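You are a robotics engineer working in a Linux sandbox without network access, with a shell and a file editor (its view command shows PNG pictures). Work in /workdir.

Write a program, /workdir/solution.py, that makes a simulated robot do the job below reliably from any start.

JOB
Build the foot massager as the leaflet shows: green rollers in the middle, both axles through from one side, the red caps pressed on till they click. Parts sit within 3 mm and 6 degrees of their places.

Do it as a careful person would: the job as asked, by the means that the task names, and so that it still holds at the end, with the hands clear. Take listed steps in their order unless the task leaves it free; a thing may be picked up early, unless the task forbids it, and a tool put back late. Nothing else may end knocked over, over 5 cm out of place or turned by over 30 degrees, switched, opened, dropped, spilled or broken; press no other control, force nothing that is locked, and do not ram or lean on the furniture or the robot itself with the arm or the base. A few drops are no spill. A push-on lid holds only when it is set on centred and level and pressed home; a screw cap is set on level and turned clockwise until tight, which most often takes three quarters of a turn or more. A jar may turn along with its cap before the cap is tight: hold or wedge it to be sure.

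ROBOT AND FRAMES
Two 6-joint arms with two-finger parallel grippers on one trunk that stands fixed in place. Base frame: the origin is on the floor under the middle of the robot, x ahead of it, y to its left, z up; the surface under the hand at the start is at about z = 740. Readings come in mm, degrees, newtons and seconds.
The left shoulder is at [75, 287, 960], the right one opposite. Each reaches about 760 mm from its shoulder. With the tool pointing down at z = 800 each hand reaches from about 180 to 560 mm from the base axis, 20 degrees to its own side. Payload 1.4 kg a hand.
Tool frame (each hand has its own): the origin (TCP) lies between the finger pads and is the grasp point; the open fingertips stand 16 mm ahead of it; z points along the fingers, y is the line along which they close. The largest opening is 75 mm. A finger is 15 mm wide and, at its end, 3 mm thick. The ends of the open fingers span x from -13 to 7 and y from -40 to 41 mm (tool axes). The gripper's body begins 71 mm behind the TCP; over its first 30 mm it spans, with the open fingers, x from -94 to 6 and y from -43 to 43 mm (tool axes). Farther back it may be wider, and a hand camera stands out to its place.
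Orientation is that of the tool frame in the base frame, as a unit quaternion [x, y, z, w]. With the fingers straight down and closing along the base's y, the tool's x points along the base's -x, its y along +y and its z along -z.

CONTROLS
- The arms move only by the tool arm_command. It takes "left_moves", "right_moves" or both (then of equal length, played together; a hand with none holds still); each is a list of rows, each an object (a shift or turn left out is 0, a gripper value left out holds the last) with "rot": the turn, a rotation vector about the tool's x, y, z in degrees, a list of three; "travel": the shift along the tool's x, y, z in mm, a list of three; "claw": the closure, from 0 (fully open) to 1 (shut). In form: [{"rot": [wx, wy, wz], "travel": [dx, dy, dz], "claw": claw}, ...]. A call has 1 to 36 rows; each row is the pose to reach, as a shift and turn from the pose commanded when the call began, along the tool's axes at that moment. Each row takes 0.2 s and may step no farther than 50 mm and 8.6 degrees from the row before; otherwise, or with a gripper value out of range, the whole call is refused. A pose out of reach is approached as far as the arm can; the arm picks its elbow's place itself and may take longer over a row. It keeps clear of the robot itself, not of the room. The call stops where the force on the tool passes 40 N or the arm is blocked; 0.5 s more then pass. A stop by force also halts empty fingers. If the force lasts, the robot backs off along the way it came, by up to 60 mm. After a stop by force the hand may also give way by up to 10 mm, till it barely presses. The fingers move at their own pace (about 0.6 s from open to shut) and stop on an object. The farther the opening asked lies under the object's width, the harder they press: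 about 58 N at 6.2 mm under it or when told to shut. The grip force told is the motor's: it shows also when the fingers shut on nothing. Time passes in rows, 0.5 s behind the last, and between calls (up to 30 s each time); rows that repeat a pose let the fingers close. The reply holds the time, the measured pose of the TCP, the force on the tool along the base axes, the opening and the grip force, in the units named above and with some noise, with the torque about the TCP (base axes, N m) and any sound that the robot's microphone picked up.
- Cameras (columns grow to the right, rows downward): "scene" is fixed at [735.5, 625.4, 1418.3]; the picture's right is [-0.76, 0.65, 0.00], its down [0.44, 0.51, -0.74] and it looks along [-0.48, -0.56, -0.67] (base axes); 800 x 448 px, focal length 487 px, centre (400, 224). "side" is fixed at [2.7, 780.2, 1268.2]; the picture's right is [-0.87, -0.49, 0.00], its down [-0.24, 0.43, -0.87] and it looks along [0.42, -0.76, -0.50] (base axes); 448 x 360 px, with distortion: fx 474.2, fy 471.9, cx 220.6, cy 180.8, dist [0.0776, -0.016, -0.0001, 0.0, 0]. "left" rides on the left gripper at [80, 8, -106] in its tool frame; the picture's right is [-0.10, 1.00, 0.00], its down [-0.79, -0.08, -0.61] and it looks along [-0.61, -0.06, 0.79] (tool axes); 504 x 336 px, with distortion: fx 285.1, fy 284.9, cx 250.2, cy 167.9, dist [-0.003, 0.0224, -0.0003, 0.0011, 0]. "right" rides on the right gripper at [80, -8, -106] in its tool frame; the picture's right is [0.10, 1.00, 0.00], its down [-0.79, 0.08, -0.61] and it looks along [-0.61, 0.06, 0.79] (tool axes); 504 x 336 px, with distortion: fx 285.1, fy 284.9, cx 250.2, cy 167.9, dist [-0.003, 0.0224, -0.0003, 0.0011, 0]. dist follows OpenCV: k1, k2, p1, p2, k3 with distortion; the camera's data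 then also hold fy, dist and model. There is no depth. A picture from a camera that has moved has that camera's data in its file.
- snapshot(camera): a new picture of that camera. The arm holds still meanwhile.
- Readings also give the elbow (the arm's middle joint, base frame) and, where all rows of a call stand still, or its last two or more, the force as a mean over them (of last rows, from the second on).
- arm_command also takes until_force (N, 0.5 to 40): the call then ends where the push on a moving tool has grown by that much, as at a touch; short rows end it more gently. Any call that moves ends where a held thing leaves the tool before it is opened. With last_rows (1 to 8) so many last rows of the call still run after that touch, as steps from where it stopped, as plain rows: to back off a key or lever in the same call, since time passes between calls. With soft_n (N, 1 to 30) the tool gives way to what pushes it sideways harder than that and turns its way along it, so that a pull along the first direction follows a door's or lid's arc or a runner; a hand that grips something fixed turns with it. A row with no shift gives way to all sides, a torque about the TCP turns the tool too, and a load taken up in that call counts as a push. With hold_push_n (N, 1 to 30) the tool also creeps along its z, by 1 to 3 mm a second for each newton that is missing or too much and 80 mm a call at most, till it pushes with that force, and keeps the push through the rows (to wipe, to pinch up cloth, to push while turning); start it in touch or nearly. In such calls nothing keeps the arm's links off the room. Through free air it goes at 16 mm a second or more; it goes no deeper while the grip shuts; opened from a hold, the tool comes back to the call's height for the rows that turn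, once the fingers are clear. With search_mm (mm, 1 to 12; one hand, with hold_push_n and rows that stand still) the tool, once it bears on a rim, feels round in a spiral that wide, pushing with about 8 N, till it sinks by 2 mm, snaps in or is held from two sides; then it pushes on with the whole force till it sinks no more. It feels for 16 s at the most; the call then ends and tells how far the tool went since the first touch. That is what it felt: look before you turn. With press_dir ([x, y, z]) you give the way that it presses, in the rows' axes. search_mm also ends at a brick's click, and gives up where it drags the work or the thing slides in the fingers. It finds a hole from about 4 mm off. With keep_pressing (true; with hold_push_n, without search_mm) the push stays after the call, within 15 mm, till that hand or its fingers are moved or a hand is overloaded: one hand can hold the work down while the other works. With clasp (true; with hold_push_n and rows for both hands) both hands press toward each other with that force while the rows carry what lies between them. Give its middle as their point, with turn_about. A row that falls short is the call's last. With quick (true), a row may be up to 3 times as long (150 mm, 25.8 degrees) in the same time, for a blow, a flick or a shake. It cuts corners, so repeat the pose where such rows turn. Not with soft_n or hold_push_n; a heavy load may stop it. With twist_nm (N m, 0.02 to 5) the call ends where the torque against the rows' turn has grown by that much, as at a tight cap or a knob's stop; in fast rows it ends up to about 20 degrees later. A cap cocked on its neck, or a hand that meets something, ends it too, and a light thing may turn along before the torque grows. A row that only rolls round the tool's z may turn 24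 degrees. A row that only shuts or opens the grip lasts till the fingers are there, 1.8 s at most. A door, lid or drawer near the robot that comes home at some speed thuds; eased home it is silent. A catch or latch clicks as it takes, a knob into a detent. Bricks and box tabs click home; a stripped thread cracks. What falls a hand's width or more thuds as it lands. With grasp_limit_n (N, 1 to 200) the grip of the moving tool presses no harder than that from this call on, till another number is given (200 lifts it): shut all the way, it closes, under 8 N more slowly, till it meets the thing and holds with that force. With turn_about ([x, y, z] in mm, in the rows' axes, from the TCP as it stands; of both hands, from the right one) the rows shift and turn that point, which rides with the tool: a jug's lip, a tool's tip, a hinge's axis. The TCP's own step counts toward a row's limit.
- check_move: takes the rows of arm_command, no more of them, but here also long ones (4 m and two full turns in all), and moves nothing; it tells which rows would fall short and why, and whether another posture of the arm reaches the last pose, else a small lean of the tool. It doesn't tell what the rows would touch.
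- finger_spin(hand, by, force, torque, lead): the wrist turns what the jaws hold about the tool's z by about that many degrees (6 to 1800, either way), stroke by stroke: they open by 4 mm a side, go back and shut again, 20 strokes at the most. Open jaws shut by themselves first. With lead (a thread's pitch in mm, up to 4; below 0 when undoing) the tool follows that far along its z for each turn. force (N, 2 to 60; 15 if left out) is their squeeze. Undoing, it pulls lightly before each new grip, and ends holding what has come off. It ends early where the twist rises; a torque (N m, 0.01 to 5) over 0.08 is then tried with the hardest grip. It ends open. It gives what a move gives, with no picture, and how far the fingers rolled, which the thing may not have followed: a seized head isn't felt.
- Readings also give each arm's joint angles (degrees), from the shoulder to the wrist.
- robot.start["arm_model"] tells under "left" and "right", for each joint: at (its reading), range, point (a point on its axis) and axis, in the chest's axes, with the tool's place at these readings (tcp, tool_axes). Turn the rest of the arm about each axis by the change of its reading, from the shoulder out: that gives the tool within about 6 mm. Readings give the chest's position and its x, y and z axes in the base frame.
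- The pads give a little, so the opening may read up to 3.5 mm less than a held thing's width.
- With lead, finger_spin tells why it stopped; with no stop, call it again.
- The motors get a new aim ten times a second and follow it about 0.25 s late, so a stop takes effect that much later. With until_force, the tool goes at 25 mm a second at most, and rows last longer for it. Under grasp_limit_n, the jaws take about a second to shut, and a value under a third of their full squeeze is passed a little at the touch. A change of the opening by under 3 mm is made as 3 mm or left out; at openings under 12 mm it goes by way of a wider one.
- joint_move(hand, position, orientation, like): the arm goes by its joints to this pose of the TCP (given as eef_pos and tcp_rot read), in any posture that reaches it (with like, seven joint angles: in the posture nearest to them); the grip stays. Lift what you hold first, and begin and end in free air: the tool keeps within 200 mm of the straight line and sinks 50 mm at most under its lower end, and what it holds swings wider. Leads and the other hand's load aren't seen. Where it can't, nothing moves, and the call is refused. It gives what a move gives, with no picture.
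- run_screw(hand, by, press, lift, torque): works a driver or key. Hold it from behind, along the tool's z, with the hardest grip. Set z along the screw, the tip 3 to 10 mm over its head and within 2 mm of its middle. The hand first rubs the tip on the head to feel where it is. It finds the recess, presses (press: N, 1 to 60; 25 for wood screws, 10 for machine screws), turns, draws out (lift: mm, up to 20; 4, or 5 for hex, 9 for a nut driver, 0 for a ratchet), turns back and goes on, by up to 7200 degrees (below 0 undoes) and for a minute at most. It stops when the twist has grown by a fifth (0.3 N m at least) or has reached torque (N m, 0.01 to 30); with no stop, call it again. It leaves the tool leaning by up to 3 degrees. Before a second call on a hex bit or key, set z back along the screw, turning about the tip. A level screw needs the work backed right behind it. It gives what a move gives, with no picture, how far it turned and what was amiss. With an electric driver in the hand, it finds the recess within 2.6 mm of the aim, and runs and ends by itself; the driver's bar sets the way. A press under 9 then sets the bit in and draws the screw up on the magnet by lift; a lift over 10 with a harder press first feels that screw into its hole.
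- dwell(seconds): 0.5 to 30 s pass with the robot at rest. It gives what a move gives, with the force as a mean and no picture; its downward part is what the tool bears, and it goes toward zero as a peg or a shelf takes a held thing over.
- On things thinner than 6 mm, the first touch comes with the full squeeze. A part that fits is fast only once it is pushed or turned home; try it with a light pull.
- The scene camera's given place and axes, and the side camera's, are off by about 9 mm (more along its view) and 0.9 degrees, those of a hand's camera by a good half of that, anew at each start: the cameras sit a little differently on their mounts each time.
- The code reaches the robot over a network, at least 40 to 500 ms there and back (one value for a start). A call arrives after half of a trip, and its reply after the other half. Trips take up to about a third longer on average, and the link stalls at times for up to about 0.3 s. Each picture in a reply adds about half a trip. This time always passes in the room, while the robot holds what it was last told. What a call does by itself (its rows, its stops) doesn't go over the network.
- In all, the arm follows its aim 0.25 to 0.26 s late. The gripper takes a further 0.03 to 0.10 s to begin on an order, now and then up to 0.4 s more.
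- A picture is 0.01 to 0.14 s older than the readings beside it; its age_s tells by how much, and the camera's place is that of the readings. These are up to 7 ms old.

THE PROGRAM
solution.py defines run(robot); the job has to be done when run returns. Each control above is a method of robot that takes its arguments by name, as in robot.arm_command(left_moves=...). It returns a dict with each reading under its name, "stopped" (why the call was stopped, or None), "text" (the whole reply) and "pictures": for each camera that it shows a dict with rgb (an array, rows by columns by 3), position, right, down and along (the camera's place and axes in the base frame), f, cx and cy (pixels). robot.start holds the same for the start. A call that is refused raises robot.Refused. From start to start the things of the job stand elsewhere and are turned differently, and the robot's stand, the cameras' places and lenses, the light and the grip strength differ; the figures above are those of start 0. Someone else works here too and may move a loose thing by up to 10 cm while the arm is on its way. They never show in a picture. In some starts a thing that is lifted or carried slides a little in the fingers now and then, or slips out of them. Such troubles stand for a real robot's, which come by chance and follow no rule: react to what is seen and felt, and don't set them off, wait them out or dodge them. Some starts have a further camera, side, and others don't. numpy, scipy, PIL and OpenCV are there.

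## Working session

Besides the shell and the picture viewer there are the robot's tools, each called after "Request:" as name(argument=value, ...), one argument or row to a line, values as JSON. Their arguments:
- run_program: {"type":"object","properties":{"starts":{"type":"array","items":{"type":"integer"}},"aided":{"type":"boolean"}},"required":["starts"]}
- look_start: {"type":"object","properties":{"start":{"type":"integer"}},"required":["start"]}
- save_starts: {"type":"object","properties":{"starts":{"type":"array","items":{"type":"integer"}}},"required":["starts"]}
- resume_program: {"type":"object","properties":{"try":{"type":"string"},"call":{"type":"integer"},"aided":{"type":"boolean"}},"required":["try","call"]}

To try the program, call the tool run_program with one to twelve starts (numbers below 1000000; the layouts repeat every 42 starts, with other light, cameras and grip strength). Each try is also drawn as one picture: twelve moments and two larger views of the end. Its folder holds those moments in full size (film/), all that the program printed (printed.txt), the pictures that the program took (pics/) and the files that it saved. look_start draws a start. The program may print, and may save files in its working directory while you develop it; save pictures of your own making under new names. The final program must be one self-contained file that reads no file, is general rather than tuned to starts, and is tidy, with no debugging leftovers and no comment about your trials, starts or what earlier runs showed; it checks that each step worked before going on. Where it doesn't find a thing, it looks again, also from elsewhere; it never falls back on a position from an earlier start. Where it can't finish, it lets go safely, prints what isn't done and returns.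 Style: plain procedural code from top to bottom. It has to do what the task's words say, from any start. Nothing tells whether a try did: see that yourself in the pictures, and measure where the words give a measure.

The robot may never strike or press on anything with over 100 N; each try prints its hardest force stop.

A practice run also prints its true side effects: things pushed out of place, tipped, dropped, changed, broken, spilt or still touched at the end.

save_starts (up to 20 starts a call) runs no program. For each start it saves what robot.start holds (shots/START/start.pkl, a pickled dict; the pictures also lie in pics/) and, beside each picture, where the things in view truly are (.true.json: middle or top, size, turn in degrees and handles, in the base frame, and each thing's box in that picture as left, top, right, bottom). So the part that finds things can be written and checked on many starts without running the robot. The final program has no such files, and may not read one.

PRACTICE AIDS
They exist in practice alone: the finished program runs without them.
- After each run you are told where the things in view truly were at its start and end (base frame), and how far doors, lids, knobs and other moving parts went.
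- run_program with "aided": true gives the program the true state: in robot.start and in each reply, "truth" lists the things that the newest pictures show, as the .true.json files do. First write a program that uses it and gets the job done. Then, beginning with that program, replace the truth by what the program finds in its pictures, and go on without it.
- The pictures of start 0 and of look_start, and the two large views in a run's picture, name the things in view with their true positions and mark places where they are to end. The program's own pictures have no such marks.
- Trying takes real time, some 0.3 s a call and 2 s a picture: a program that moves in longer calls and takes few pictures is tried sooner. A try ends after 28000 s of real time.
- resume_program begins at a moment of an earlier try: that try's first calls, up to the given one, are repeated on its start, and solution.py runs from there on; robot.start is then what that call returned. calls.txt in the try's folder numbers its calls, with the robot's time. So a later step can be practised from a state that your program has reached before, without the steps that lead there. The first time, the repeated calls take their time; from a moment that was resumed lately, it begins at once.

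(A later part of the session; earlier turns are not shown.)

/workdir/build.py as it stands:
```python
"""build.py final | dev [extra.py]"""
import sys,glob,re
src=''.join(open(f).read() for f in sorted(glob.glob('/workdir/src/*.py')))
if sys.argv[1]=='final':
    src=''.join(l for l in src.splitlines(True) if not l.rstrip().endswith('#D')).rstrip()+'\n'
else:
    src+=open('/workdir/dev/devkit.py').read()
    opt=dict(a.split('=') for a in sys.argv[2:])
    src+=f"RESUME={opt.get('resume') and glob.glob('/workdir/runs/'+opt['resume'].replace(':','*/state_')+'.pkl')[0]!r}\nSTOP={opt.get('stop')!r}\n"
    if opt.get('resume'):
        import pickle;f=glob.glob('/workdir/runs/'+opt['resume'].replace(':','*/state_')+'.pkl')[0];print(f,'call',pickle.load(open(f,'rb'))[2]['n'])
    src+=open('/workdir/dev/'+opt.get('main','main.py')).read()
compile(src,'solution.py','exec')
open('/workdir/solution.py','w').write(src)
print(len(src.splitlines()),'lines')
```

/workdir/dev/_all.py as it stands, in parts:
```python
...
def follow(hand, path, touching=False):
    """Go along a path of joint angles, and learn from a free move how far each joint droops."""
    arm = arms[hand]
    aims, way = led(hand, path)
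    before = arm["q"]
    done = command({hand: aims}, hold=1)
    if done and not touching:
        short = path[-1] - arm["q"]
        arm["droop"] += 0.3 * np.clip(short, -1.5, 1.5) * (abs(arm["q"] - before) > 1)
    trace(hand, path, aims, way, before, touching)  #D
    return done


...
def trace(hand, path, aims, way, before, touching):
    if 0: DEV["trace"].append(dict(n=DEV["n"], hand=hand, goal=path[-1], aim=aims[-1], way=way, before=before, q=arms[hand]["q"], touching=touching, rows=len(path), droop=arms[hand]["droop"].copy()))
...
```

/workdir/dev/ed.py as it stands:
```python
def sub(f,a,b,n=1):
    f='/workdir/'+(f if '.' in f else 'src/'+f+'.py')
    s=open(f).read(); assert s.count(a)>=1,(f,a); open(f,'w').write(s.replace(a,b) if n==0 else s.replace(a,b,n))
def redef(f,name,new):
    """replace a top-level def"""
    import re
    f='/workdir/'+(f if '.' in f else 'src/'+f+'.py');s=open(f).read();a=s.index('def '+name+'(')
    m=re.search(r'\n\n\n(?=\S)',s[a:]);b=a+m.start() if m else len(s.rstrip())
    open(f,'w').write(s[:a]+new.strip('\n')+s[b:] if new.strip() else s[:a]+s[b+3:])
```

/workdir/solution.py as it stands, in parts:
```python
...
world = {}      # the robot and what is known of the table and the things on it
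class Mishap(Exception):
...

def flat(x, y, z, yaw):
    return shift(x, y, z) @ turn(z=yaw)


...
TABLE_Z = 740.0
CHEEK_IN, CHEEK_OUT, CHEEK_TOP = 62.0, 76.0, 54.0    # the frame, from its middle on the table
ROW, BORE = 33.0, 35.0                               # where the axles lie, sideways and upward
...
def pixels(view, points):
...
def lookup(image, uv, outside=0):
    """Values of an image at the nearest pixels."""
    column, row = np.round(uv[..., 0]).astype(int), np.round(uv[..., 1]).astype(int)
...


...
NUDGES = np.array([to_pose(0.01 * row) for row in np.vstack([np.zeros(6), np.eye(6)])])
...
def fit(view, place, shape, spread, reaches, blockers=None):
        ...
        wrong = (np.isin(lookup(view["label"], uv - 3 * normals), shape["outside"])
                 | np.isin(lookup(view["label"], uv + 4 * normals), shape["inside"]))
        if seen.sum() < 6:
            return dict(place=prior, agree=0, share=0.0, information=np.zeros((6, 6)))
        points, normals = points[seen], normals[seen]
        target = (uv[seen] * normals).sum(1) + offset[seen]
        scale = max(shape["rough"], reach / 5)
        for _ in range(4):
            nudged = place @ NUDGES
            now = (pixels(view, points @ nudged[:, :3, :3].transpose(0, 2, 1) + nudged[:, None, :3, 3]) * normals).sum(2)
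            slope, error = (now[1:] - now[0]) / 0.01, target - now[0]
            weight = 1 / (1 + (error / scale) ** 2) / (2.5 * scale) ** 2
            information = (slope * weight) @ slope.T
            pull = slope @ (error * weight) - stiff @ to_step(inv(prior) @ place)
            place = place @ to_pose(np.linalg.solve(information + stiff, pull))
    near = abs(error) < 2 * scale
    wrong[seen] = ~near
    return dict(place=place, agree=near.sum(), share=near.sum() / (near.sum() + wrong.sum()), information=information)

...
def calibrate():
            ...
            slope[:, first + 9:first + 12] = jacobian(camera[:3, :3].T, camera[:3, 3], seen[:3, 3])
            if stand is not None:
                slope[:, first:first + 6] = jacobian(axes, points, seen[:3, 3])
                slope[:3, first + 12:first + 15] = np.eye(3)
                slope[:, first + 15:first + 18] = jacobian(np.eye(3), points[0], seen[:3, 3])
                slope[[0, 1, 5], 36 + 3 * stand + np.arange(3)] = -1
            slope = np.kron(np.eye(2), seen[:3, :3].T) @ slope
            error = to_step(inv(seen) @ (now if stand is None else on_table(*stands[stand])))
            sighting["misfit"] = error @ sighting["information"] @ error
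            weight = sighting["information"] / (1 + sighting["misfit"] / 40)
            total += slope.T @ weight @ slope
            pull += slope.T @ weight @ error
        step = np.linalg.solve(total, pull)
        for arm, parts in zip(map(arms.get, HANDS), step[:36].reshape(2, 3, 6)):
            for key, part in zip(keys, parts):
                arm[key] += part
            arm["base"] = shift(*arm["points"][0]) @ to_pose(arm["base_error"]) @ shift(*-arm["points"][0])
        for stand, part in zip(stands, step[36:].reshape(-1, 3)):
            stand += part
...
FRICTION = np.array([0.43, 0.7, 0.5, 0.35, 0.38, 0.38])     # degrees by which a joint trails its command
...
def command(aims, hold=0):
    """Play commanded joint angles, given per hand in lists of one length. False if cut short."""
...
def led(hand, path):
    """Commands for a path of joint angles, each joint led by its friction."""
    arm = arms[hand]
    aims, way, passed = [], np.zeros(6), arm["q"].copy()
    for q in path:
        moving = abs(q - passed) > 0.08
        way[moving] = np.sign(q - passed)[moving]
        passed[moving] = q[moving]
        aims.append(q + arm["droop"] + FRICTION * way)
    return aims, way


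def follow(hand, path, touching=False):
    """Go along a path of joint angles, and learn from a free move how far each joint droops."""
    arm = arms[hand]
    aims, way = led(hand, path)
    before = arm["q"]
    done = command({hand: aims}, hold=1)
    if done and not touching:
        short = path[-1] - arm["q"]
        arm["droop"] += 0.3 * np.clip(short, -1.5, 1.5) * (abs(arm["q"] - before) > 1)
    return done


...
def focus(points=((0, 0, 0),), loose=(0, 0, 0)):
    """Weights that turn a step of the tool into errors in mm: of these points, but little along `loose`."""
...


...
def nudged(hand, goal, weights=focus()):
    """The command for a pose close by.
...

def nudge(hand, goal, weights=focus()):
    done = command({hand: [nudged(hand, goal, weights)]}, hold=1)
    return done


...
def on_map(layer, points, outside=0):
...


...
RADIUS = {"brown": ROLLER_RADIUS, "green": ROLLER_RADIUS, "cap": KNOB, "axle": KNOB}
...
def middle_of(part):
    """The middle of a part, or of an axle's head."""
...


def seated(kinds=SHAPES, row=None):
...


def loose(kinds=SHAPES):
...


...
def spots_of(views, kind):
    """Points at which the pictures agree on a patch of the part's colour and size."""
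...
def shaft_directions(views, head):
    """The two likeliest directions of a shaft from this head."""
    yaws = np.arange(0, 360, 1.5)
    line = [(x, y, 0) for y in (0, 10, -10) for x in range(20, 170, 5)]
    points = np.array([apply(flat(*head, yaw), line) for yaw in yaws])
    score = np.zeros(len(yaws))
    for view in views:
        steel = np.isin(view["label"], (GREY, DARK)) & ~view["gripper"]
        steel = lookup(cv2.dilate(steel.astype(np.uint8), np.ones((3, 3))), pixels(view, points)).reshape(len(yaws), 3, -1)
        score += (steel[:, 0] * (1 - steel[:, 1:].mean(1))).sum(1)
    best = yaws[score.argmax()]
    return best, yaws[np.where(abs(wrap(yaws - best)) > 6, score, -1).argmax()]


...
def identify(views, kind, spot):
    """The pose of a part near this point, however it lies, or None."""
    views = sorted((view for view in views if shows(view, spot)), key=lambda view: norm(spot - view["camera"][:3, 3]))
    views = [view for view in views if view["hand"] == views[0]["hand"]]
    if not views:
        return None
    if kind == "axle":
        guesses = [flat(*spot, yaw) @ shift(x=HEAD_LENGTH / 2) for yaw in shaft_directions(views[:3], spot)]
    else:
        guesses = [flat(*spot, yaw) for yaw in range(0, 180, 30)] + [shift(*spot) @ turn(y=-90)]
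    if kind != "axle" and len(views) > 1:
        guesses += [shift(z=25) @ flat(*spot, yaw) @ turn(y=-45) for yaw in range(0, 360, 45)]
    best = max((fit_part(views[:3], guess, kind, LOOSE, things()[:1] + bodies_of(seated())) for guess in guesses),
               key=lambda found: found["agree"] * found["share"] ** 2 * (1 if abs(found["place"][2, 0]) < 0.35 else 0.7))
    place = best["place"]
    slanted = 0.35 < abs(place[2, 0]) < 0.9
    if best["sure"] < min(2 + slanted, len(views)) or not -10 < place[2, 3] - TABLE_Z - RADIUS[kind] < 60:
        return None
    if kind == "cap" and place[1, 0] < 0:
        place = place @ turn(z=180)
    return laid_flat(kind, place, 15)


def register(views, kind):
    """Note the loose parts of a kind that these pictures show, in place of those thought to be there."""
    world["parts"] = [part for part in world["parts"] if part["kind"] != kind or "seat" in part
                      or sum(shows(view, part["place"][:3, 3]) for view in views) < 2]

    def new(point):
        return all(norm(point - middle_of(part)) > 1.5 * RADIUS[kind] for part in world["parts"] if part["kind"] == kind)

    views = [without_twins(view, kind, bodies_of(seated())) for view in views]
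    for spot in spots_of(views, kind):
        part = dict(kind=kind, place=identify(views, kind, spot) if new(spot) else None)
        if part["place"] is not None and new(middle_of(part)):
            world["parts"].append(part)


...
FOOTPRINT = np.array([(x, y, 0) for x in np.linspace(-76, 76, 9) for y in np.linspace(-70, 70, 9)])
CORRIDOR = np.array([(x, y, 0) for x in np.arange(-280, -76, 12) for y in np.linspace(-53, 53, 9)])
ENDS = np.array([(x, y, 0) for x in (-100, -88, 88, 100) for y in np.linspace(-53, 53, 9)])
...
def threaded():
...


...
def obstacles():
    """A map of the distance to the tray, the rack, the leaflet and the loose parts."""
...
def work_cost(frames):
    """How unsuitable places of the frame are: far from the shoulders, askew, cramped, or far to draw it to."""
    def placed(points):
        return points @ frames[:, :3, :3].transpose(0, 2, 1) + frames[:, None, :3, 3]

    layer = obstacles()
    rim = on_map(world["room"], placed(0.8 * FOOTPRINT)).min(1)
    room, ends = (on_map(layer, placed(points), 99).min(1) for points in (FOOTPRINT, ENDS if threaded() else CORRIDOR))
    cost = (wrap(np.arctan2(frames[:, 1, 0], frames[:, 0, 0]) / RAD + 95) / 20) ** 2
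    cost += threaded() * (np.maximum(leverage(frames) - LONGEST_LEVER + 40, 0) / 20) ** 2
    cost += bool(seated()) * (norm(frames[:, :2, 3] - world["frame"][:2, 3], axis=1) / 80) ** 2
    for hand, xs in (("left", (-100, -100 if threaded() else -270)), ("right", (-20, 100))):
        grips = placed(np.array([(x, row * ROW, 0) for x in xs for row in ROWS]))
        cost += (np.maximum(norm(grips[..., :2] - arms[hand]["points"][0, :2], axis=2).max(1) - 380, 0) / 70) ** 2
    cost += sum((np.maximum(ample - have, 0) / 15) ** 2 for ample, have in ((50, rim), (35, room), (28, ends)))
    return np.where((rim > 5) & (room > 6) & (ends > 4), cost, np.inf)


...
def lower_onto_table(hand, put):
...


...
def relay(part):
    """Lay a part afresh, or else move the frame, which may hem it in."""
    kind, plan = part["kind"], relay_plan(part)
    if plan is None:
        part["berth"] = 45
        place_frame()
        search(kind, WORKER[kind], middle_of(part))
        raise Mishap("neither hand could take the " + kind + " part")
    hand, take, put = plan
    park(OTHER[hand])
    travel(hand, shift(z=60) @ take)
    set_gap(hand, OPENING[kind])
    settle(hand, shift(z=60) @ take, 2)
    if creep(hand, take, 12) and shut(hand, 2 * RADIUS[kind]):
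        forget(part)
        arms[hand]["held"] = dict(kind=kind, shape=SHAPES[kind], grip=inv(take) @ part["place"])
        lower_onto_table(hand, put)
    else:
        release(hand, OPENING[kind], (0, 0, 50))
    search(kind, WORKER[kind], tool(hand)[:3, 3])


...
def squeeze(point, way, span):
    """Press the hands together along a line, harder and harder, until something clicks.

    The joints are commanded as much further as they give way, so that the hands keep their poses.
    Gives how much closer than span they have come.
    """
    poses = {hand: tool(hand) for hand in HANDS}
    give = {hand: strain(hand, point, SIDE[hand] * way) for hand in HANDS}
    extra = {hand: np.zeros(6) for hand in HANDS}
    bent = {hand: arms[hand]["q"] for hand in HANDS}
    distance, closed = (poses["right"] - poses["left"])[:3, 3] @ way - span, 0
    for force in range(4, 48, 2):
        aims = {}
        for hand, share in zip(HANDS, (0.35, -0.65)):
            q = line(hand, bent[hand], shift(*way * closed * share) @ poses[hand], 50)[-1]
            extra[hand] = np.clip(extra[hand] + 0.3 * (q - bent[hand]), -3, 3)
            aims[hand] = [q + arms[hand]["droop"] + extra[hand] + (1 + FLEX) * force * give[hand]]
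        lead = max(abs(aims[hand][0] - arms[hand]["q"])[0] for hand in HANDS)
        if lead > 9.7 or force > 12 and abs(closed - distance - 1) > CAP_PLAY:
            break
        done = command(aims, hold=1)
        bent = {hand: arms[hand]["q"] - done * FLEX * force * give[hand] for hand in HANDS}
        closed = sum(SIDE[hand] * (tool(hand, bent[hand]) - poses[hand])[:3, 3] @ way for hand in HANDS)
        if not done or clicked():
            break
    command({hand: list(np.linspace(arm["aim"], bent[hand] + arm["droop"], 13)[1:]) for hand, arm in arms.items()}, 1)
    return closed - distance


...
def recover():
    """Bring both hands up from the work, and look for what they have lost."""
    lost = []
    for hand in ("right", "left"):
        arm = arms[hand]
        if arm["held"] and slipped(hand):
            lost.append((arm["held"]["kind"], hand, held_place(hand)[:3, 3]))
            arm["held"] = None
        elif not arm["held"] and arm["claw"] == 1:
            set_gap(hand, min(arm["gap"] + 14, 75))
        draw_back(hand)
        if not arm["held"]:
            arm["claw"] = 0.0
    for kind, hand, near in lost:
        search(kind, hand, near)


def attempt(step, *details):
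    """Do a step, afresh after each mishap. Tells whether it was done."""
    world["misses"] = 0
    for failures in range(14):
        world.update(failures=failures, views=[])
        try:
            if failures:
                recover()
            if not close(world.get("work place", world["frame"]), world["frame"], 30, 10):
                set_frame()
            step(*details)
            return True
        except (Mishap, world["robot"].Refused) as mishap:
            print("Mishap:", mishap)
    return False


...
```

```bash
cd /workdir && python3 - <<'E'
import sys; sys.path.insert(0,'dev')
from ed import *
sub('b_shapes','CHEEK_IN, CHEEK_OUT, CHEEK_TOP = 62.0, 76.0, 54.0    # the frame, from its middle on the table','CHEEK_IN, CHEEK_OUT = 62.0, 76.0                     # the frame, from its middle on the table')
sub('c_vision','''            now = (pixels(view, points @ nudged[:, :3, :3].transpose(0, 2, 1) + nudged[:, None, :3, 3]) * normals).sum(2)
''','''            now = (pixels(view, apply_each(nudged, points)) * normals).sum(2)
''')
sub('c_vision','''            nudged = place @ NUDGES
            now = (pixels(view, apply_each(nudged, points)) * normals).sum(2)
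''','''            now = (pixels(view, apply_each(place @ NUDGES, points)) * normals).sum(2)
''')
sub('a_geom','''def flat(x, y, z, yaw):''','''def apply_each(poses, points):
    return points @ poses[:, :3, :3].transpose(0, 2, 1) + poses[:, None, :3, 3]


def flat(x, y, z, yaw):''')
sub('h_frame','''    def placed(points):
        return points @ frames[:, :3, :3].transpose(0, 2, 1) + frames[:, None, :3, 3]

    layer = obstacles()
    rim = on_map(world["room"], placed(0.8 * FOOTPRINT)).min(1)
    room, ends = (on_map(layer, placed(points), 99).min(1) for points in (FOOTPRINT, ENDS if threaded() else CORRIDOR))
''','''    layer = obstacles()
    rim = on_map(world["room"], apply_each(frames, 0.8 * FOOTPRINT)).min(1)
    room, ends = (on_map(layer, apply_each(frames, points), 99).min(1)
                  for points in (FOOTPRINT, ENDS if threaded() else CORRIDOR))
''')
sub('h_frame','grips = placed(np.array(','grips = apply_each(frames, np.array(')
sub('g_parts','''        steel = lookup(cv2.dilate(steel.astype(np.uint8), np.ones((3, 3))), pixels(view, points)).reshape(len(yaws), 3, -1)
''','''        steel = cv2.dilate(steel.astype(np.uint8), np.ones((3, 3)))
        steel = lookup(steel, pixels(view, points)).reshape(len(yaws), 3, -1)
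''')
sub('g_parts','''               key=lambda found: found["agree"] * found["share"] ** 2 * (1 if abs(found["place"][2, 0]) < 0.35 else 0.7))''',
 '''               key=lambda each: each["agree"] * each["share"] ** 2 * (1 if abs(each["place"][2, 0]) < 0.35 else 0.7))''')
sub('g_parts','''        return all(norm(point - middle_of(part)) > 1.5 * RADIUS[kind] for part in world["parts"] if part["kind"] == kind)''',
 '''        return all(norm(point - middle_of(part)) > 1.5 * RADIUS[kind] for part in loose([kind]) + seated([kind]))''')
sub('g_parts','''    for spot in spots_of(views, kind):
''','''    for spot in spots_of(views, kind) if views else ():
''')
sub('e_motion','''        aims.append(q + arm["droop"] + FRICTION * way)
    return aims, way
''','''        aims.append(q + arm["droop"] + FRICTION * way)
    return aims
''')
sub('e_motion','''    aims, way = led(hand, path)
    before = arm["q"]
    done = command({hand: aims}, hold=1)
''','''    before = arm["q"]
    done = command({hand: led(hand, path)}, hold=1)
''')
sub('e_motion','''    trace(hand, path, aims, way, before, touching)  #D
''','')
redef('e_motion','nudge','''
def nudge(hand, goal, weights=focus()):
    return command({hand: [nudged(hand, goal, weights)]}, hold=1)
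''')
sub('d_calibration','''            sighting["misfit"] = error @ sighting["information"] @ error
            weight = sighting["information"] / (1 + sighting["misfit"] / 40)
''','''            sighting["misfit"] = error @ sighting["information"] @ error  #D
            weight = sighting["information"] / (1 + error @ sighting["information"] @ error / 40)
''')
sub('j_steps','''        done = command(aims, hold=1)
''','''        done = command(aims, hold=1)
''')
# relay interrupted
sub('i_handling','''grip=inv(take) @ part["place"])''','''grip=inv(take) @ part["place"], put=put)''')
sub('k_main','''            arm["held"] = None
        elif not arm["held"] and arm["claw"] == 1:''','''            arm["held"] = None
        elif arm["held"] and "put" in arm["held"]:
            lost.append((arm["held"]["kind"], hand, arm["held"]["put"][:3, 3]))
            lower_onto_table(hand, arm["held"]["put"])
        elif not arm["held"] and arm["claw"] == 1:''')
sub('k_main','except (Mishap, world["robot"].Refused) as mishap:','except (Mishap, ValueError, world["robot"].Refused) as mishap:',0)
E
python3 build.py final && sed -n '/^def squeeze/,/^def stands_out/p;/^def settle/,/^def creep/p;/^def sight_held/,/^def sight_from/p;/^def fetch/,/^def release/p' solution.py; awk 'length>120' solution.py | wc -l
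```

```text
2202 lines
def settle(hand, goal, tolerance=1.0, weights=focus(), tries=8):
    """Correct what friction has left of a move, and tell whether the hand has come near enough."""
    for _ in range(tries):
        if miss(hand, goal, weights) < tolerance or not nudge(hand, goal, weights):
            break
    return miss(hand, goal, weights) < tolerance


def creep(hand, goal, step=8, lag=4, weights=focus()):
def sight_held(hand, views):
    """Measure how the held part lies in the fingers, in which it may have slid or swivelled. False if unseen."""
    check_hold(hand)
    held = arms[hand]["held"]
    blockers = things() + hand_bodies(hand)
    fits = []
    spread = [0.3, 1, 4, 0.01, 1, 0.5] if views[0]["hand"] == hand else [3, 1.5, 3, 0.01, 3, 1.2]
    for droop in (0, 4, -4, 8, -8, 12, -12, 17, -17, 22, 28, 34):
        guess = tool(hand) @ turn(y=droop * np.sign(held["grip"][1, 1])) @ held["grip"]
        fits.append(fit_part(views, guess, held["kind"], spread, blockers, ([12, 8, 5], [4, 3, 2])))
        if fits[-1]["sure"] == len(views) and fits[-1]["share"] > 0.72:
            break
    found = max(fits, key=lambda each: each["agree"] * each["share"] * (1.25 if each is fits[0] else 1))
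    if found["sure"]:
        held["grip"] = inv(tool(hand)) @ found["place"]
    return found["sure"] > 0


def sight_from_other(hand, target, distance, viewpoints):
def fetch(kind):
    """Take a loose part of this kind, after a close look from two sides."""
    hand = WORKER[kind]
    park(OTHER[hand])
    if arms[hand]["held"]:
        return
    if not loose([kind]):
        search(kind, hand, world["frame"][:3, 3])
    parts = sorted(loose([kind]), key=lambda part: norm(middle_of(part) - world["frame"][:3, 3]))
    parts = list(filter(in_the_way, parts)) or parts
    part, place = next(((part, place) for part in parts for place in [grasp_for(hand, part)] if place is not None),
                       (None, None))
    if not parts:
        raise Mishap("no " + kind + " part is to be seen")
    if part is None:
        relay(parts[0])
        raise Mishap("the " + kind + " part had to be laid afresh")
    middle = middle_of(part)
    set_gap(hand, OPENING[kind])
    across = min((yaw_of(place) + 90, yaw_of(place) - 90), key=lambda yaw: abs(wrap(yaw - bearing(hand, middle))))
    views = [look(hand, middle, across, 30, 210)]
    travel(hand, place @ shift(z=60) @ HOLD[kind])
    views = [view for view in views + [snap(hand)] if view]
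    lying, found = part["place"], refit(views, part)
    if found["sure"] < len(views):
        search(kind, hand, middle)
        raise Mishap("the " + kind + " part isn't where it was")
    part["place"] = found["place"]
    if not aligned(found["place"], lying):
        raise Mishap("the " + kind + " part lies otherwise than it seemed")
    if kind == "cap" and hollow(views[-1], found["place"] @ turn(z=180) @ shift(x=CAP_LENGTH / 2)):
        part["place"] = found["place"] @ turn(z=180)
        raise Mishap("the cap lies the other way round")
    place = found["place"] @ inv(lying) @ place
    if not pick_up(hand, kind, place):
        move(hand, place @ shift(z=60) @ HOLD[kind], touching=True)
        search(kind, hand, middle)
        raise Mishap("the " + kind + " part hasn't come up with the fingers")
    forget(part)
    draw_back(hand)
    check_hold(hand)


def release(hand, gap, way):
def squeeze(point, way, span):
    """Press the hands together along a line, harder and harder, until something clicks.

    The joints are commanded as much further as they give way, so that the hands keep their poses.
    Gives how much closer than span they have come.
    """
    poses = {hand: tool(hand) for hand in HANDS}
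    give = {hand: strain(hand, point, SIDE[hand] * way) for hand in HANDS}
    extra = {hand: np.zeros(6) for hand in HANDS}
    bent = {hand: arms[hand]["q"] for hand in HANDS}
    distance, closed = (poses["right"] - poses["left"])[:3, 3] @ way - span, 0
    for force in range(4, 48, 2):
        aims = {}
        for hand, share in zip(HANDS, (0.35, -0.65)):
            q = line(hand, bent[hand], shift(*way * closed * share) @ poses[hand], 50)[-1]
            extra[hand] = np.clip(extra[hand] + 0.3 * (q - bent[hand]), -3, 3)
            aims[hand] = [q + arms[hand]["droop"] + extra[hand] + (1 + FLEX) * force * give[hand]]
        lead = max(abs(aims[hand][0] - arms[hand]["q"])[0] for hand in HANDS)
        if lead > 9.7 or force > 12 and abs(closed - distance - 1) > CAP_PLAY:
            break
        done = command(aims, hold=1)
        bent = {hand: arms[hand]["q"] - done * FLEX * force * give[hand] for hand in HANDS}
        closed = sum(SIDE[hand] * (tool(hand, bent[hand]) - poses[hand])[:3, 3] @ way for hand in HANDS)
        if not done or clicked():
            break
    command({hand: list(np.linspace(arm["aim"], bent[hand] + arm["droop"], 13)[1:]) for hand, arm in arms.items()}, 1)
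    return closed - distance


def stands_out(view, part):
0
```

Request:
run_program(
  starts=[88,90,92,93,94,96,97,104,109,111,114,117],
)

```text
start 88: the program ran to its end; ended at 1251 s after 693 calls; force stops 0; side effects: none; picture: runs/043_start88/film.png
truly, at the start (base frame, mm): massager frame middle [476.0, -39.0, 767.0], turned 142.0 degrees; ribbed roller middle [526.0, -220.0, 772.0], turned 65.0 degrees; studded roller middle [526.0, -360.0, 772.0], turned -96.0 degrees; ribbed roller middle [451.0, -290.0, 772.0], turned -145.0 degrees; ribbed roller middle [451.0, -360.0, 772.0], turned -158.0 degrees; studded roller middle [451.0, -220.0, 772.0], turned -12.0 degrees; ribbed roller middle [526.0, -290.0, 772.0], turned -96.0 degrees; steel axle middle [354.0, 221.0, 760.0], turned 0.0 degrees; steel axle middle [408.0, 221.0, 760.0], turned 0.0 degrees; axle cap middle [391.0, -261.0, 761.0], turned 90.0 degrees; axle cap middle [391.0, -321.0, 761.0], turned 90.0 degrees
truly, at the end (base frame, mm): massager frame middle [360.0, -53.0, 767.0], turned 89.0 degrees; ribbed roller middle [394.0, -12.0, 774.0], turned -1.0 degrees; studded roller middle [327.0, -52.0, 774.0], turned -1.0 degrees; ribbed roller middle [392.0, -96.0, 774.0], turned -1.0 degrees; ribbed roller middle [326.0, -94.0, 774.0], turned -1.0 degrees; studded roller middle [393.0, -52.0, 774.0], turned -1.0 degrees; ribbed roller middle [328.0, -10.0, 774.0], turned -1.0 degrees; steel axle middle [327.0, -49.0, 775.0], turned -1.0 degrees; steel axle middle [393.0, -50.0, 775.0], turned -1.0 degrees; axle cap middle [391.0, -140.0, 775.0], turned 2.0 degrees; axle cap middle [325.0, -138.0, 775.0], turned 178.0 degrees
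The massager is built.

start 90: the program ran to its end; ended at 1588 s after 940 calls; force stops 0; side effects: none; picture: runs/043_start90/film.png
truly, at the start (base frame, mm): massager frame middle [483.0, 37.0, 767.0], turned -29.0 degrees; ribbed roller middle [476.0, -120.0, 772.0], turned 65.0 degrees; studded roller middle [476.0, -260.0, 772.0], turned -96.0 degrees; ribbed roller middle [401.0, -190.0, 772.0], turned -145.0 degrees; ribbed roller middle [401.0, -260.0, 772.0], turned -158.0 degrees; studded roller middle [401.0, -120.0, 772.0], turned -12.0 degrees; ribbed roller middle [476.0, -190.0, 772.0], turned -96.0 degrees; steel axle middle [304.0, 321.0, 760.0], turned 0.0 degrees; steel axle middle [358.0, 321.0, 760.0], turned 0.0 degrees; axle cap middle [341.0, -161.0, 761.0], turned 90.0 degrees; axle cap middle [341.0, -221.0, 761.0], turned 90.0 degrees
truly, at the end (base frame, mm): massager frame middle [319.0, 34.0, 767.0], turned -91.0 degrees; ribbed roller middle [353.0, 74.0, 774.0], turned -1.0 degrees; studded roller middle [286.0, 33.0, 774.0], turned -1.0 degrees; ribbed roller middle [351.0, -10.0, 774.0], turned -1.0 degrees; ribbed roller middle [285.0, -8.0, 774.0], turned -1.0 degrees; studded roller middle [352.0, 32.0, 774.0], turned -1.0 degrees; ribbed roller middle [287.0, 74.0, 774.0], turned -1.0 degrees; steel axle middle [286.0, 36.0, 775.0], turned -1.0 degrees; steel axle middle [352.0, 35.0, 775.0], turned -1.0 degrees; axle cap middle [351.0, -55.0, 775.0], turned 179.0 degrees; axle cap middle [285.0, -53.0, 775.0], turned 179.0 degrees
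Mishap: the brown part isn't where it was
Mishap: the right hand was stopped on its way
Mishap: the brown part had to be laid afresh
Mishap: the brown part lies otherwise than it seemed
Mishap: the brown part had to be laid afresh
Mishap: a place is out of reach
Mishap: the brown part lies otherwise than it seemed
Mishap: the brown part had to be laid afresh
The massager is built.

start 92: the program ran to its end; ended at 1317 s after 795 calls; force stops 0; side effects: none; picture: runs/043_start92/film.png
truly, at the start (base frame, mm): massager frame middle [468.0, 174.0, 767.0], turned 7.0 degrees; ribbed roller middle [476.0, -220.0, 772.0], turned 65.0 degrees; studded roller middle [476.0, -360.0, 772.0], turned -96.0 degrees; ribbed roller middle [401.0, -290.0, 772.0], turned -145.0 degrees; ribbed roller middle [401.0, -360.0, 772.0], turned -158.0 degrees; studded roller middle [401.0, -220.0, 772.0], turned -12.0 degrees; ribbed roller middle [476.0, -290.0, 772.0], turned -96.0 degrees; steel axle middle [304.0, 221.0, 760.0], turned 0.0 degrees; steel axle middle [358.0, 221.0, 760.0], turned 0.0 degrees; axle cap middle [333.0, -219.0, 759.0], turned -176.0 degrees; axle cap middle [341.0, -321.0, 761.0], turned 90.0 degrees; leaflet middle [731.0, -106.0, 873.0], turned -82.0 degrees
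truly, at the end (base frame, mm): massager frame middle [333.0, -62.0, 767.0], turned 91.0 degrees; ribbed roller middle [364.0, -20.0, 774.0], turned 1.0 degrees; studded roller middle [299.0, -63.0, 774.0], turned 1.0 degrees; ribbed roller middle [367.0, -103.0, 774.0], turned 1.0 degrees; ribbed roller middle [301.0, -105.0, 774.0], turned -179.0 degrees; studded roller middle [365.0, -62.0, 774.0], turned -179.0 degrees; ribbed roller middle [298.0, -22.0, 774.0], turned 1.0 degrees; steel axle middle [299.0, -60.0, 775.0], turned 1.0 degrees; steel axle middle [365.0, -58.0, 775.0], turned 1.0 degrees; axle cap middle [368.0, -147.0, 775.0], turned -179.0 degrees; axle cap middle [302.0, -150.0, 775.0], turned 2.0 degrees
Mishap: the green part has slipped out
Mishap: the roller meets something on its way down
The massager is built.

start 93: the program ran to its end; ended at 1291 s after 740 calls; force stops 0; side effects: none; picture: runs/043_start93/film.png
truly, at the start (base frame, mm): massager frame middle [391.0, 137.0, 767.0], turned 77.0 degrees; ribbed roller middle [476.0, -70.0, 772.0], turned 65.0 degrees; studded roller middle [476.0, -210.0, 772.0], turned -96.0 degrees; ribbed roller middle [401.0, -140.0, 772.0], turned -145.0 degrees; ribbed roller middle [401.0, -210.0, 772.0], turned -158.0 degrees; studded roller middle [401.0, -70.0, 772.0], turned -12.0 degrees; ribbed roller middle [476.0, -140.0, 772.0], turned -96.0 degrees; steel axle middle [304.0, 371.0, 760.0], turned 0.0 degrees; steel axle middle [358.0, 371.0, 760.0], turned 0.0 degrees; axle cap middle [341.0, -111.0, 761.0], turned 90.0 degrees; axle cap middle [351.0, -213.0, 759.0], turned -89.0 degrees; leaflet middle [651.0, 202.0, 873.0], turned -88.0 degrees
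truly, at the end (base frame, mm): massager frame middle [404.0, 89.0, 767.0], turned 90.0 degrees; ribbed roller middle [437.0, 131.0, 774.0], turned 0.0 degrees; studded roller middle [371.0, 89.0, 774.0], turned 0.0 degrees; ribbed roller middle [437.0, 47.0, 774.0], turned 0.0 degrees; ribbed roller middle [371.0, 47.0, 774.0], turned 0.0 degrees; studded roller middle [437.0, 89.0, 774.0], turned 0.0 degrees; ribbed roller middle [371.0, 130.0, 774.0], turned 0.0 degrees; steel axle middle [371.0, 91.0, 775.0], turned 0.0 degrees; steel axle middle [437.0, 92.0, 775.0], turned 0.0 degrees; axle cap middle [438.0, 2.0, 775.0], turned -180.0 degrees; axle cap middle [372.0, 2.0, 775.0], turned -180.0 degrees; leaflet middle [651.0, 202.0, 873.0], turned -88.0 degrees
The massager is built.

start 94: the program ran to its end; ended at 692 s after 463 calls; force stops 0; side effects: none; picture: runs/043_start94/film.png
truly, at the start (base frame, mm): massager frame middle [487.0, -1.0, 767.0], turned -104.0 degrees; ribbed roller middle [576.0, -220.0, 772.0], turned 65.0 degrees; studded roller middle [576.0, -360.0, 772.0], turned -96.0 degrees; ribbed roller middle [501.0, -290.0, 772.0], turned -145.0 degrees; ribbed roller middle [501.0, -360.0, 772.0], turned -158.0 degrees; studded roller middle [501.0, -220.0, 772.0], turned -12.0 degrees; ribbed roller middle [576.0, -290.0, 772.0], turned -96.0 degrees; steel axle middle [404.0, 221.0, 760.0], turned 0.0 degrees; steel axle middle [458.0, 221.0, 760.0], turned 0.0 degrees; axle cap middle [441.0, -261.0, 761.0], turned 90.0 degrees; axle cap middle [441.0, -321.0, 761.0], turned 90.0 degrees
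truly, at the end (base frame, mm): massager frame middle [448.0, -66.0, 767.0], turned -117.0 degrees; ribbed roller middle [496.0, -45.0, 773.0], turned 153.0 degrees; studded roller middle [576.0, -360.0, 772.0], turned -96.0 degrees; ribbed roller middle [458.0, -119.0, 773.0], turned -27.0 degrees; ribbed roller middle [501.0, -360.0, 772.0], turned -158.0 degrees; studded roller middle [477.0, -82.0, 773.0], turned 153.0 degrees; ribbed roller middle [576.0, -290.0, 772.0], turned -96.0 degrees; steel axle middle [404.0, 221.0, 760.0], turned 0.0 degrees; steel axle middle [346.0, 332.0, 748.0], turned 16.0 degrees; axle cap middle [441.0, -261.0, 761.0], turned 90.0 degrees; axle cap middle [441.0, -321.0, 761.0], turned 90.0 degrees
Mishap: the axle has caught on its way
Mishap: there is no free way for the left hand
Mishap: there is no free way for the left hand
Mishap: there is no free way for the left hand
Mishap: there is no free way for the left hand
Mishap: there is no free way for the left hand
Mishap: there is no free way for the left hand
Mishap: there is no free way for the left hand
Mishap: there is no free way for the left hand
Mishap: there is no free way for the left hand
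Mishap: there is no free way for the left hand
Mishap: there is no free way for the left hand
Mishap: there is no free way for the left hand
Mishap: there is no free way for the left hand
Not done: the first row of rollers and its axle, the second row and its axle, squaring the frame, the first cap, the second cap, spacing the rollers

start 96: the program ran to its end; ended at 1053 s after 724 calls; force stops 0; side effects: none; picture: runs/043_start96/film.png
truly, at the start (base frame, mm): massager frame middle [500.0, 104.0, 767.0], turned 27.0 degrees; ribbed roller middle [576.0, -120.0, 772.0], turned 65.0 degrees; studded roller middle [576.0, -260.0, 772.0], turned -96.0 degrees; ribbed roller middle [501.0, -190.0, 772.0], turned -145.0 degrees; ribbed roller middle [501.0, -260.0, 772.0], turned -158.0 degrees; studded roller middle [501.0, -120.0, 772.0], turned -12.0 degrees; ribbed roller middle [576.0, -190.0, 772.0], turned -96.0 degrees; steel axle middle [404.0, 321.0, 760.0], turned 0.0 degrees; steel axle middle [458.0, 321.0, 760.0], turned 0.0 degrees; axle cap middle [441.0, -161.0, 761.0], turned 90.0 degrees; axle cap middle [441.0, -221.0, 761.0], turned 90.0 degrees
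truly, at the end (base frame, mm): massager frame middle [391.0, 38.0, 767.0], turned 89.0 degrees; ribbed roller middle [425.0, 79.0, 774.0], turned -1.0 degrees; studded roller middle [358.0, 39.0, 774.0], turned 179.0 degrees; ribbed roller middle [423.0, -4.0, 774.0], turned -1.0 degrees; ribbed roller middle [357.0, -3.0, 774.0], turned 179.0 degrees; studded roller middle [424.0, 38.0, 774.0], turned -1.0 degrees; ribbed roller middle [359.0, 79.0, 774.0], turned 179.0 degrees; steel axle middle [424.0, 41.0, 775.0], turned -1.0 degrees; steel axle middle [358.0, 41.0, 775.0], turned -1.0 degrees; axle cap middle [423.0, -49.0, 775.0], turned -1.0 degrees; axle cap middle [357.0, -48.0, 775.0], turned -1.0 degrees
The massager is built.

start 97: the program ran to its end; ended at 1089 s after 699 calls; force stops 0; side effects: none; picture: runs/043_start97/film.png
truly, at the start (base frame, mm): massager frame middle [522.0, 98.0, 767.0], turned 90.0 degrees; ribbed roller middle [576.0, -120.0, 772.0], turned 65.0 degrees; studded roller middle [576.0, -260.0, 772.0], turned -96.0 degrees; ribbed roller middle [501.0, -190.0, 772.0], turned -145.0 degrees; ribbed roller middle [501.0, -260.0, 772.0], turned -158.0 degrees; studded roller middle [501.0, -120.0, 772.0], turned -12.0 degrees; ribbed roller middle [576.0, -190.0, 772.0], turned -96.0 degrees; steel axle middle [404.0, 321.0, 760.0], turned 0.0 degrees; steel axle middle [458.0, 321.0, 760.0], turned 0.0 degrees; axle cap middle [441.0, -161.0, 761.0], turned 90.0 degrees; axle cap middle [441.0, -221.0, 761.0], turned 90.0 degrees
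truly, at the end (base frame, mm): massager frame middle [388.0, 40.0, 767.0], turned 88.0 degrees; ribbed roller middle [422.0, 79.0, 774.0], turned -2.0 degrees; studded roller middle [355.0, 41.0, 774.0], turned 178.0 degrees; ribbed roller middle [419.0, -4.0, 774.0], turned -2.0 degrees; ribbed roller middle [353.0, -1.0, 774.0], turned 178.0 degrees; studded roller middle [421.0, 39.0, 774.0], turned -2.0 degrees; ribbed roller middle [356.0, 82.0, 774.0], turned 178.0 degrees; steel axle middle [421.0, 42.0, 775.0], turned -2.0 degrees; steel axle middle [355.0, 44.0, 775.0], turned -2.0 degrees; axle cap middle [417.0, -48.0, 775.0], turned -2.0 degrees; axle cap middle [351.0, -46.0, 775.0], turned -1.0 degrees
The massager is built.

start 104: the program ran to its end; ended at 1410 s after 807 calls; force stops 0; side effects: none; picture: runs/043_start104/film.png
truly, at the start (base frame, mm): massager frame middle [490.0, 105.0, 767.0], turned -136.0 degrees; ribbed roller middle [626.0, -120.0, 772.0], turned 65.0 degrees; studded roller middle [626.0, -260.0, 772.0], turned -96.0 degrees; ribbed roller middle [551.0, -190.0, 772.0], turned -145.0 degrees; ribbed roller middle [551.0, -260.0, 772.0], turned -158.0 degrees; studded roller middle [551.0, -120.0, 772.0], turned -12.0 degrees; ribbed roller middle [626.0, -190.0, 772.0], turned -96.0 degrees; steel axle middle [454.0, 321.0, 760.0], turned 0.0 degrees; steel axle middle [508.0, 321.0, 760.0], turned 0.0 degrees; axle cap middle [491.0, -161.0, 761.0], turned 90.0 degrees; axle cap middle [491.0, -221.0, 761.0], turned 90.0 degrees
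truly, at the end (base frame, mm): massager frame middle [415.0, 35.0, 767.0], turned -89.0 degrees; ribbed roller middle [447.0, 77.0, 774.0], turned 1.0 degrees; studded roller middle [382.0, 33.0, 774.0], turned -179.0 degrees; ribbed roller middle [448.0, -7.0, 774.0], turned 1.0 degrees; ribbed roller middle [382.0, -8.0, 774.0], turned 1.0 degrees; studded roller middle [447.0, 34.0, 774.0], turned 1.0 degrees; ribbed roller middle [381.0, 75.0, 774.0], turned 1.0 degrees; steel axle middle [447.0, 38.0, 775.0], turned 1.0 degrees; steel axle middle [381.0, 37.0, 775.0], turned -179.0 degrees; axle cap middle [449.0, -51.0, 775.0], turned -179.0 degrees; axle cap middle [383.0, -53.0, 775.0], turned -179.0 degrees
The massager is built.

start 109: the program ran to its end; ended at 1121 s after 706 calls; force stops 0; side effects: none; picture: runs/043_start109/film.png
truly, at the start (base frame, mm): massager frame middle [427.0, 30.0, 767.0], turned 95.0 degrees; ribbed roller middle [476.0, -220.0, 772.0], turned 65.0 degrees; studded roller middle [476.0, -360.0, 772.0], turned -96.0 degrees; ribbed roller middle [401.0, -290.0, 772.0], turned -145.0 degrees; ribbed roller middle [401.0, -360.0, 772.0], turned -158.0 degrees; studded roller middle [401.0, -220.0, 772.0], turned -12.0 degrees; ribbed roller middle [476.0, -290.0, 772.0], turned -96.0 degrees; steel axle middle [304.0, 221.0, 760.0], turned 0.0 degrees; steel axle middle [358.0, 221.0, 760.0], turned 0.0 degrees; axle cap middle [341.0, -261.0, 761.0], turned 90.0 degrees; axle cap middle [341.0, -321.0, 761.0], turned 90.0 degrees
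truly, at the end (base frame, mm): massager frame middle [338.0, -57.0, 767.0], turned 92.0 degrees; ribbed roller middle [369.0, -14.0, 774.0], turned 2.0 degrees; studded roller middle [305.0, -59.0, 774.0], turned 2.0 degrees; ribbed roller middle [372.0, -98.0, 774.0], turned 2.0 degrees; ribbed roller middle [306.0, -100.0, 774.0], turned 2.0 degrees; studded roller middle [371.0, -56.0, 774.0], turned 2.0 degrees; ribbed roller middle [303.0, -18.0, 774.0], turned 2.0 degrees; steel axle middle [305.0, -55.0, 775.0], turned 2.0 degrees; steel axle middle [371.0, -53.0, 775.0], turned 2.0 degrees; axle cap middle [374.0, -143.0, 775.0], turned -178.0 degrees; axle cap middle [308.0, -145.0, 775.0], turned -178.0 degrees
The massager is built.

start 111: the program ran to its end; ended at 981 s after 631 calls; force stops 0; side effects: none; picture: runs/043_start111/film.png
truly, at the start (base frame, mm): massager frame middle [364.0, 99.0, 767.0], turned -8.0 degrees; ribbed roller middle [426.0, -120.0, 772.0], turned 65.0 degrees; studded roller middle [426.0, -260.0, 772.0], turned -96.0 degrees; ribbed roller middle [351.0, -190.0, 772.0], turned -145.0 degrees; ribbed roller middle [351.0, -260.0, 772.0], turned -158.0 degrees; studded roller middle [351.0, -120.0, 772.0], turned -12.0 degrees; ribbed roller middle [426.0, -190.0, 772.0], turned -96.0 degrees; steel axle middle [254.0, 321.0, 760.0], turned 0.0 degrees; steel axle middle [308.0, 321.0, 760.0], turned 0.0 degrees; axle cap middle [291.0, -161.0, 761.0], turned 90.0 degrees; axle cap middle [291.0, -221.0, 761.0], turned 90.0 degrees; leaflet middle [639.0, 205.0, 873.0], turned -100.0 degrees
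truly, at the end (base frame, mm): massager frame middle [333.0, 41.0, 767.0], turned 74.0 degrees; ribbed roller middle [376.0, 71.0, 774.0], turned -16.0 degrees; studded roller middle [301.0, 49.0, 774.0], turned -16.0 degrees; ribbed roller middle [354.0, -9.0, 774.0], turned -16.0 degrees; ribbed roller middle [290.0, 9.0, 774.0], turned -16.0 degrees; studded roller middle [365.0, 32.0, 774.0], turned 164.0 degrees; ribbed roller middle [313.0, 90.0, 774.0], turned -16.0 degrees; steel axle middle [302.0, 51.0, 775.0], turned -16.0 degrees; steel axle middle [366.0, 34.0, 775.0], turned -16.0 degrees; axle cap middle [341.0, -53.0, 775.0], turned 163.0 degrees; axle cap middle [278.0, -35.0, 775.0], turned 164.0 degrees; leaflet middle [639.0, 205.0, 873.0], turned -100.0 degrees
The massager is built.

start 114: the program ran to its end; ended at 1151 s after 729 calls; force stops 0; side effects: none; picture: runs/043_start114/film.png
truly, at the start (base frame, mm): massager frame middle [601.0, 170.0, 767.0], turned 41.0 degrees; ribbed roller middle [576.0, -220.0, 772.0], turned 65.0 degrees; studded roller middle [576.0, -360.0, 772.0], turned -96.0 degrees; ribbed roller middle [501.0, -290.0, 772.0], turned -145.0 degrees; ribbed roller middle [501.0, -360.0, 772.0], turned -158.0 degrees; studded roller middle [501.0, -220.0, 772.0], turned -12.0 degrees; ribbed roller middle [576.0, -290.0, 772.0], turned -96.0 degrees; steel axle middle [404.0, 221.0, 760.0], turned 0.0 degrees; steel axle middle [458.0, 221.0, 760.0], turned 0.0 degrees; axle cap middle [441.0, -261.0, 761.0], turned 90.0 degrees; axle cap middle [441.0, -321.0, 761.0], turned 90.0 degrees
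truly, at the end (base frame, mm): massager frame middle [386.0, -53.0, 767.0], turned 89.0 degrees; ribbed roller middle [420.0, -12.0, 774.0], turned 179.0 degrees; studded roller middle [353.0, -52.0, 774.0], turned -1.0 degrees; ribbed roller middle [418.0, -96.0, 774.0], turned 179.0 degrees; ribbed roller middle [352.0, -95.0, 774.0], turned -1.0 degrees; studded roller middle [419.0, -54.0, 775.0], turned 179.0 degrees; ribbed roller middle [354.0, -11.0, 774.0], turned 179.0 degrees; steel axle middle [353.0, -50.0, 775.0], turned -1.0 degrees; steel axle middle [419.0, -51.0, 775.0], turned -1.0 degrees; axle cap middle [417.0, -141.0, 775.0], turned -1.0 degrees; axle cap middle [351.0, -140.0, 775.0], turned -1.0 degrees
The massager is built.

start 117: the program ran to its end; ended at 1283 s after 791 calls; force stops 0; side effects: none; picture: runs/043_start117/film.png
truly, at the start (base frame, mm): massager frame middle [376.0, 42.0, 767.0], turned 157.0 degrees; ribbed roller middle [526.0, -170.0, 772.0], turned 65.0 degrees; studded roller middle [526.0, -310.0, 772.0], turned -96.0 degrees; ribbed roller middle [451.0, -240.0, 772.0], turned -145.0 degrees; ribbed roller middle [451.0, -310.0, 772.0], turned -158.0 degrees; studded roller middle [451.0, -170.0, 772.0], turned -12.0 degrees; ribbed roller middle [526.0, -240.0, 772.0], turned -96.0 degrees; steel axle middle [354.0, 271.0, 760.0], turned 0.0 degrees; steel axle middle [408.0, 271.0, 760.0], turned 0.0 degrees; axle cap middle [391.0, -211.0, 761.0], turned 90.0 degrees; axle cap middle [391.0, -271.0, 761.0], turned 90.0 degrees
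truly, at the end (base frame, mm): massager frame middle [424.0, -9.0, 767.0], turned 89.0 degrees; ribbed roller middle [458.0, 31.0, 774.0], turned -1.0 degrees; studded roller middle [391.0, -10.0, 774.0], turned -1.0 degrees; ribbed roller middle [456.0, -52.0, 774.0], turned -1.0 degrees; ribbed roller middle [390.0, -51.0, 774.0], turned -1.0 degrees; studded roller middle [457.0, -11.0, 774.0], turned -1.0 degrees; ribbed roller middle [392.0, 33.0, 774.0], turned 179.0 degrees; steel axle middle [391.0, -6.0, 775.0], turned -1.0 degrees; steel axle middle [457.0, -7.0, 775.0], turned -1.0 degrees; axle cap middle [455.0, -97.0, 775.0], turned 179.0 degrees; axle cap middle [389.0, -96.0, 775.0], turned 179.0 degrees
Mishap: the right hand was stopped on its way
Mishap: the brown part isn't where it was
The massager is built.
```

View /workdir/runs/043_start94/film.png

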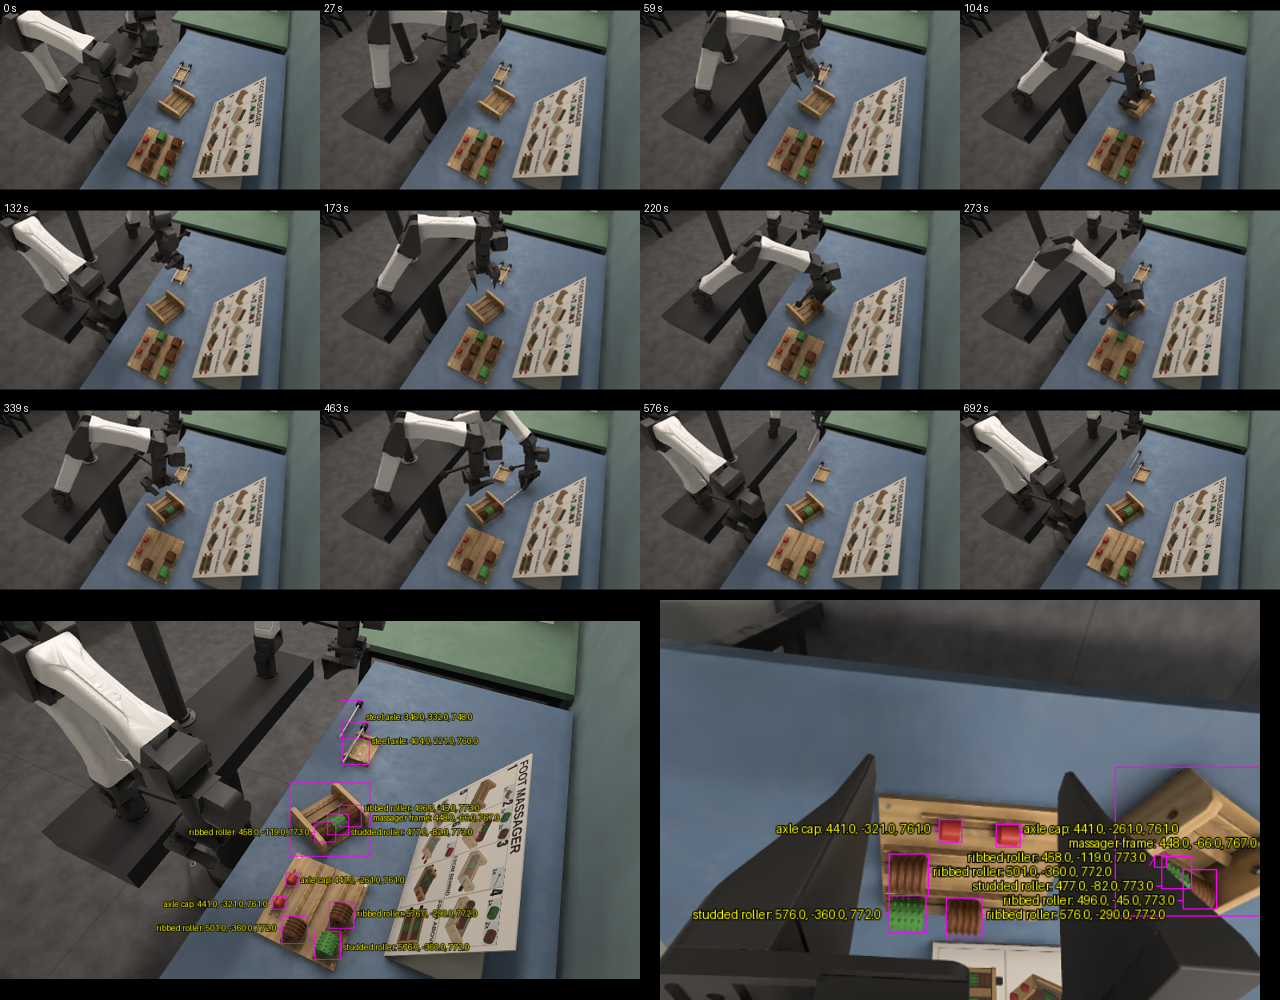

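```bash
cd /workdir && cp solution.py /workdir/final_v1.py && ls runs/043_start94 && python3 build.py dev
```

```text
calls.txt
film
film.png
pics
printed.txt
solution.py
2356 lines
```

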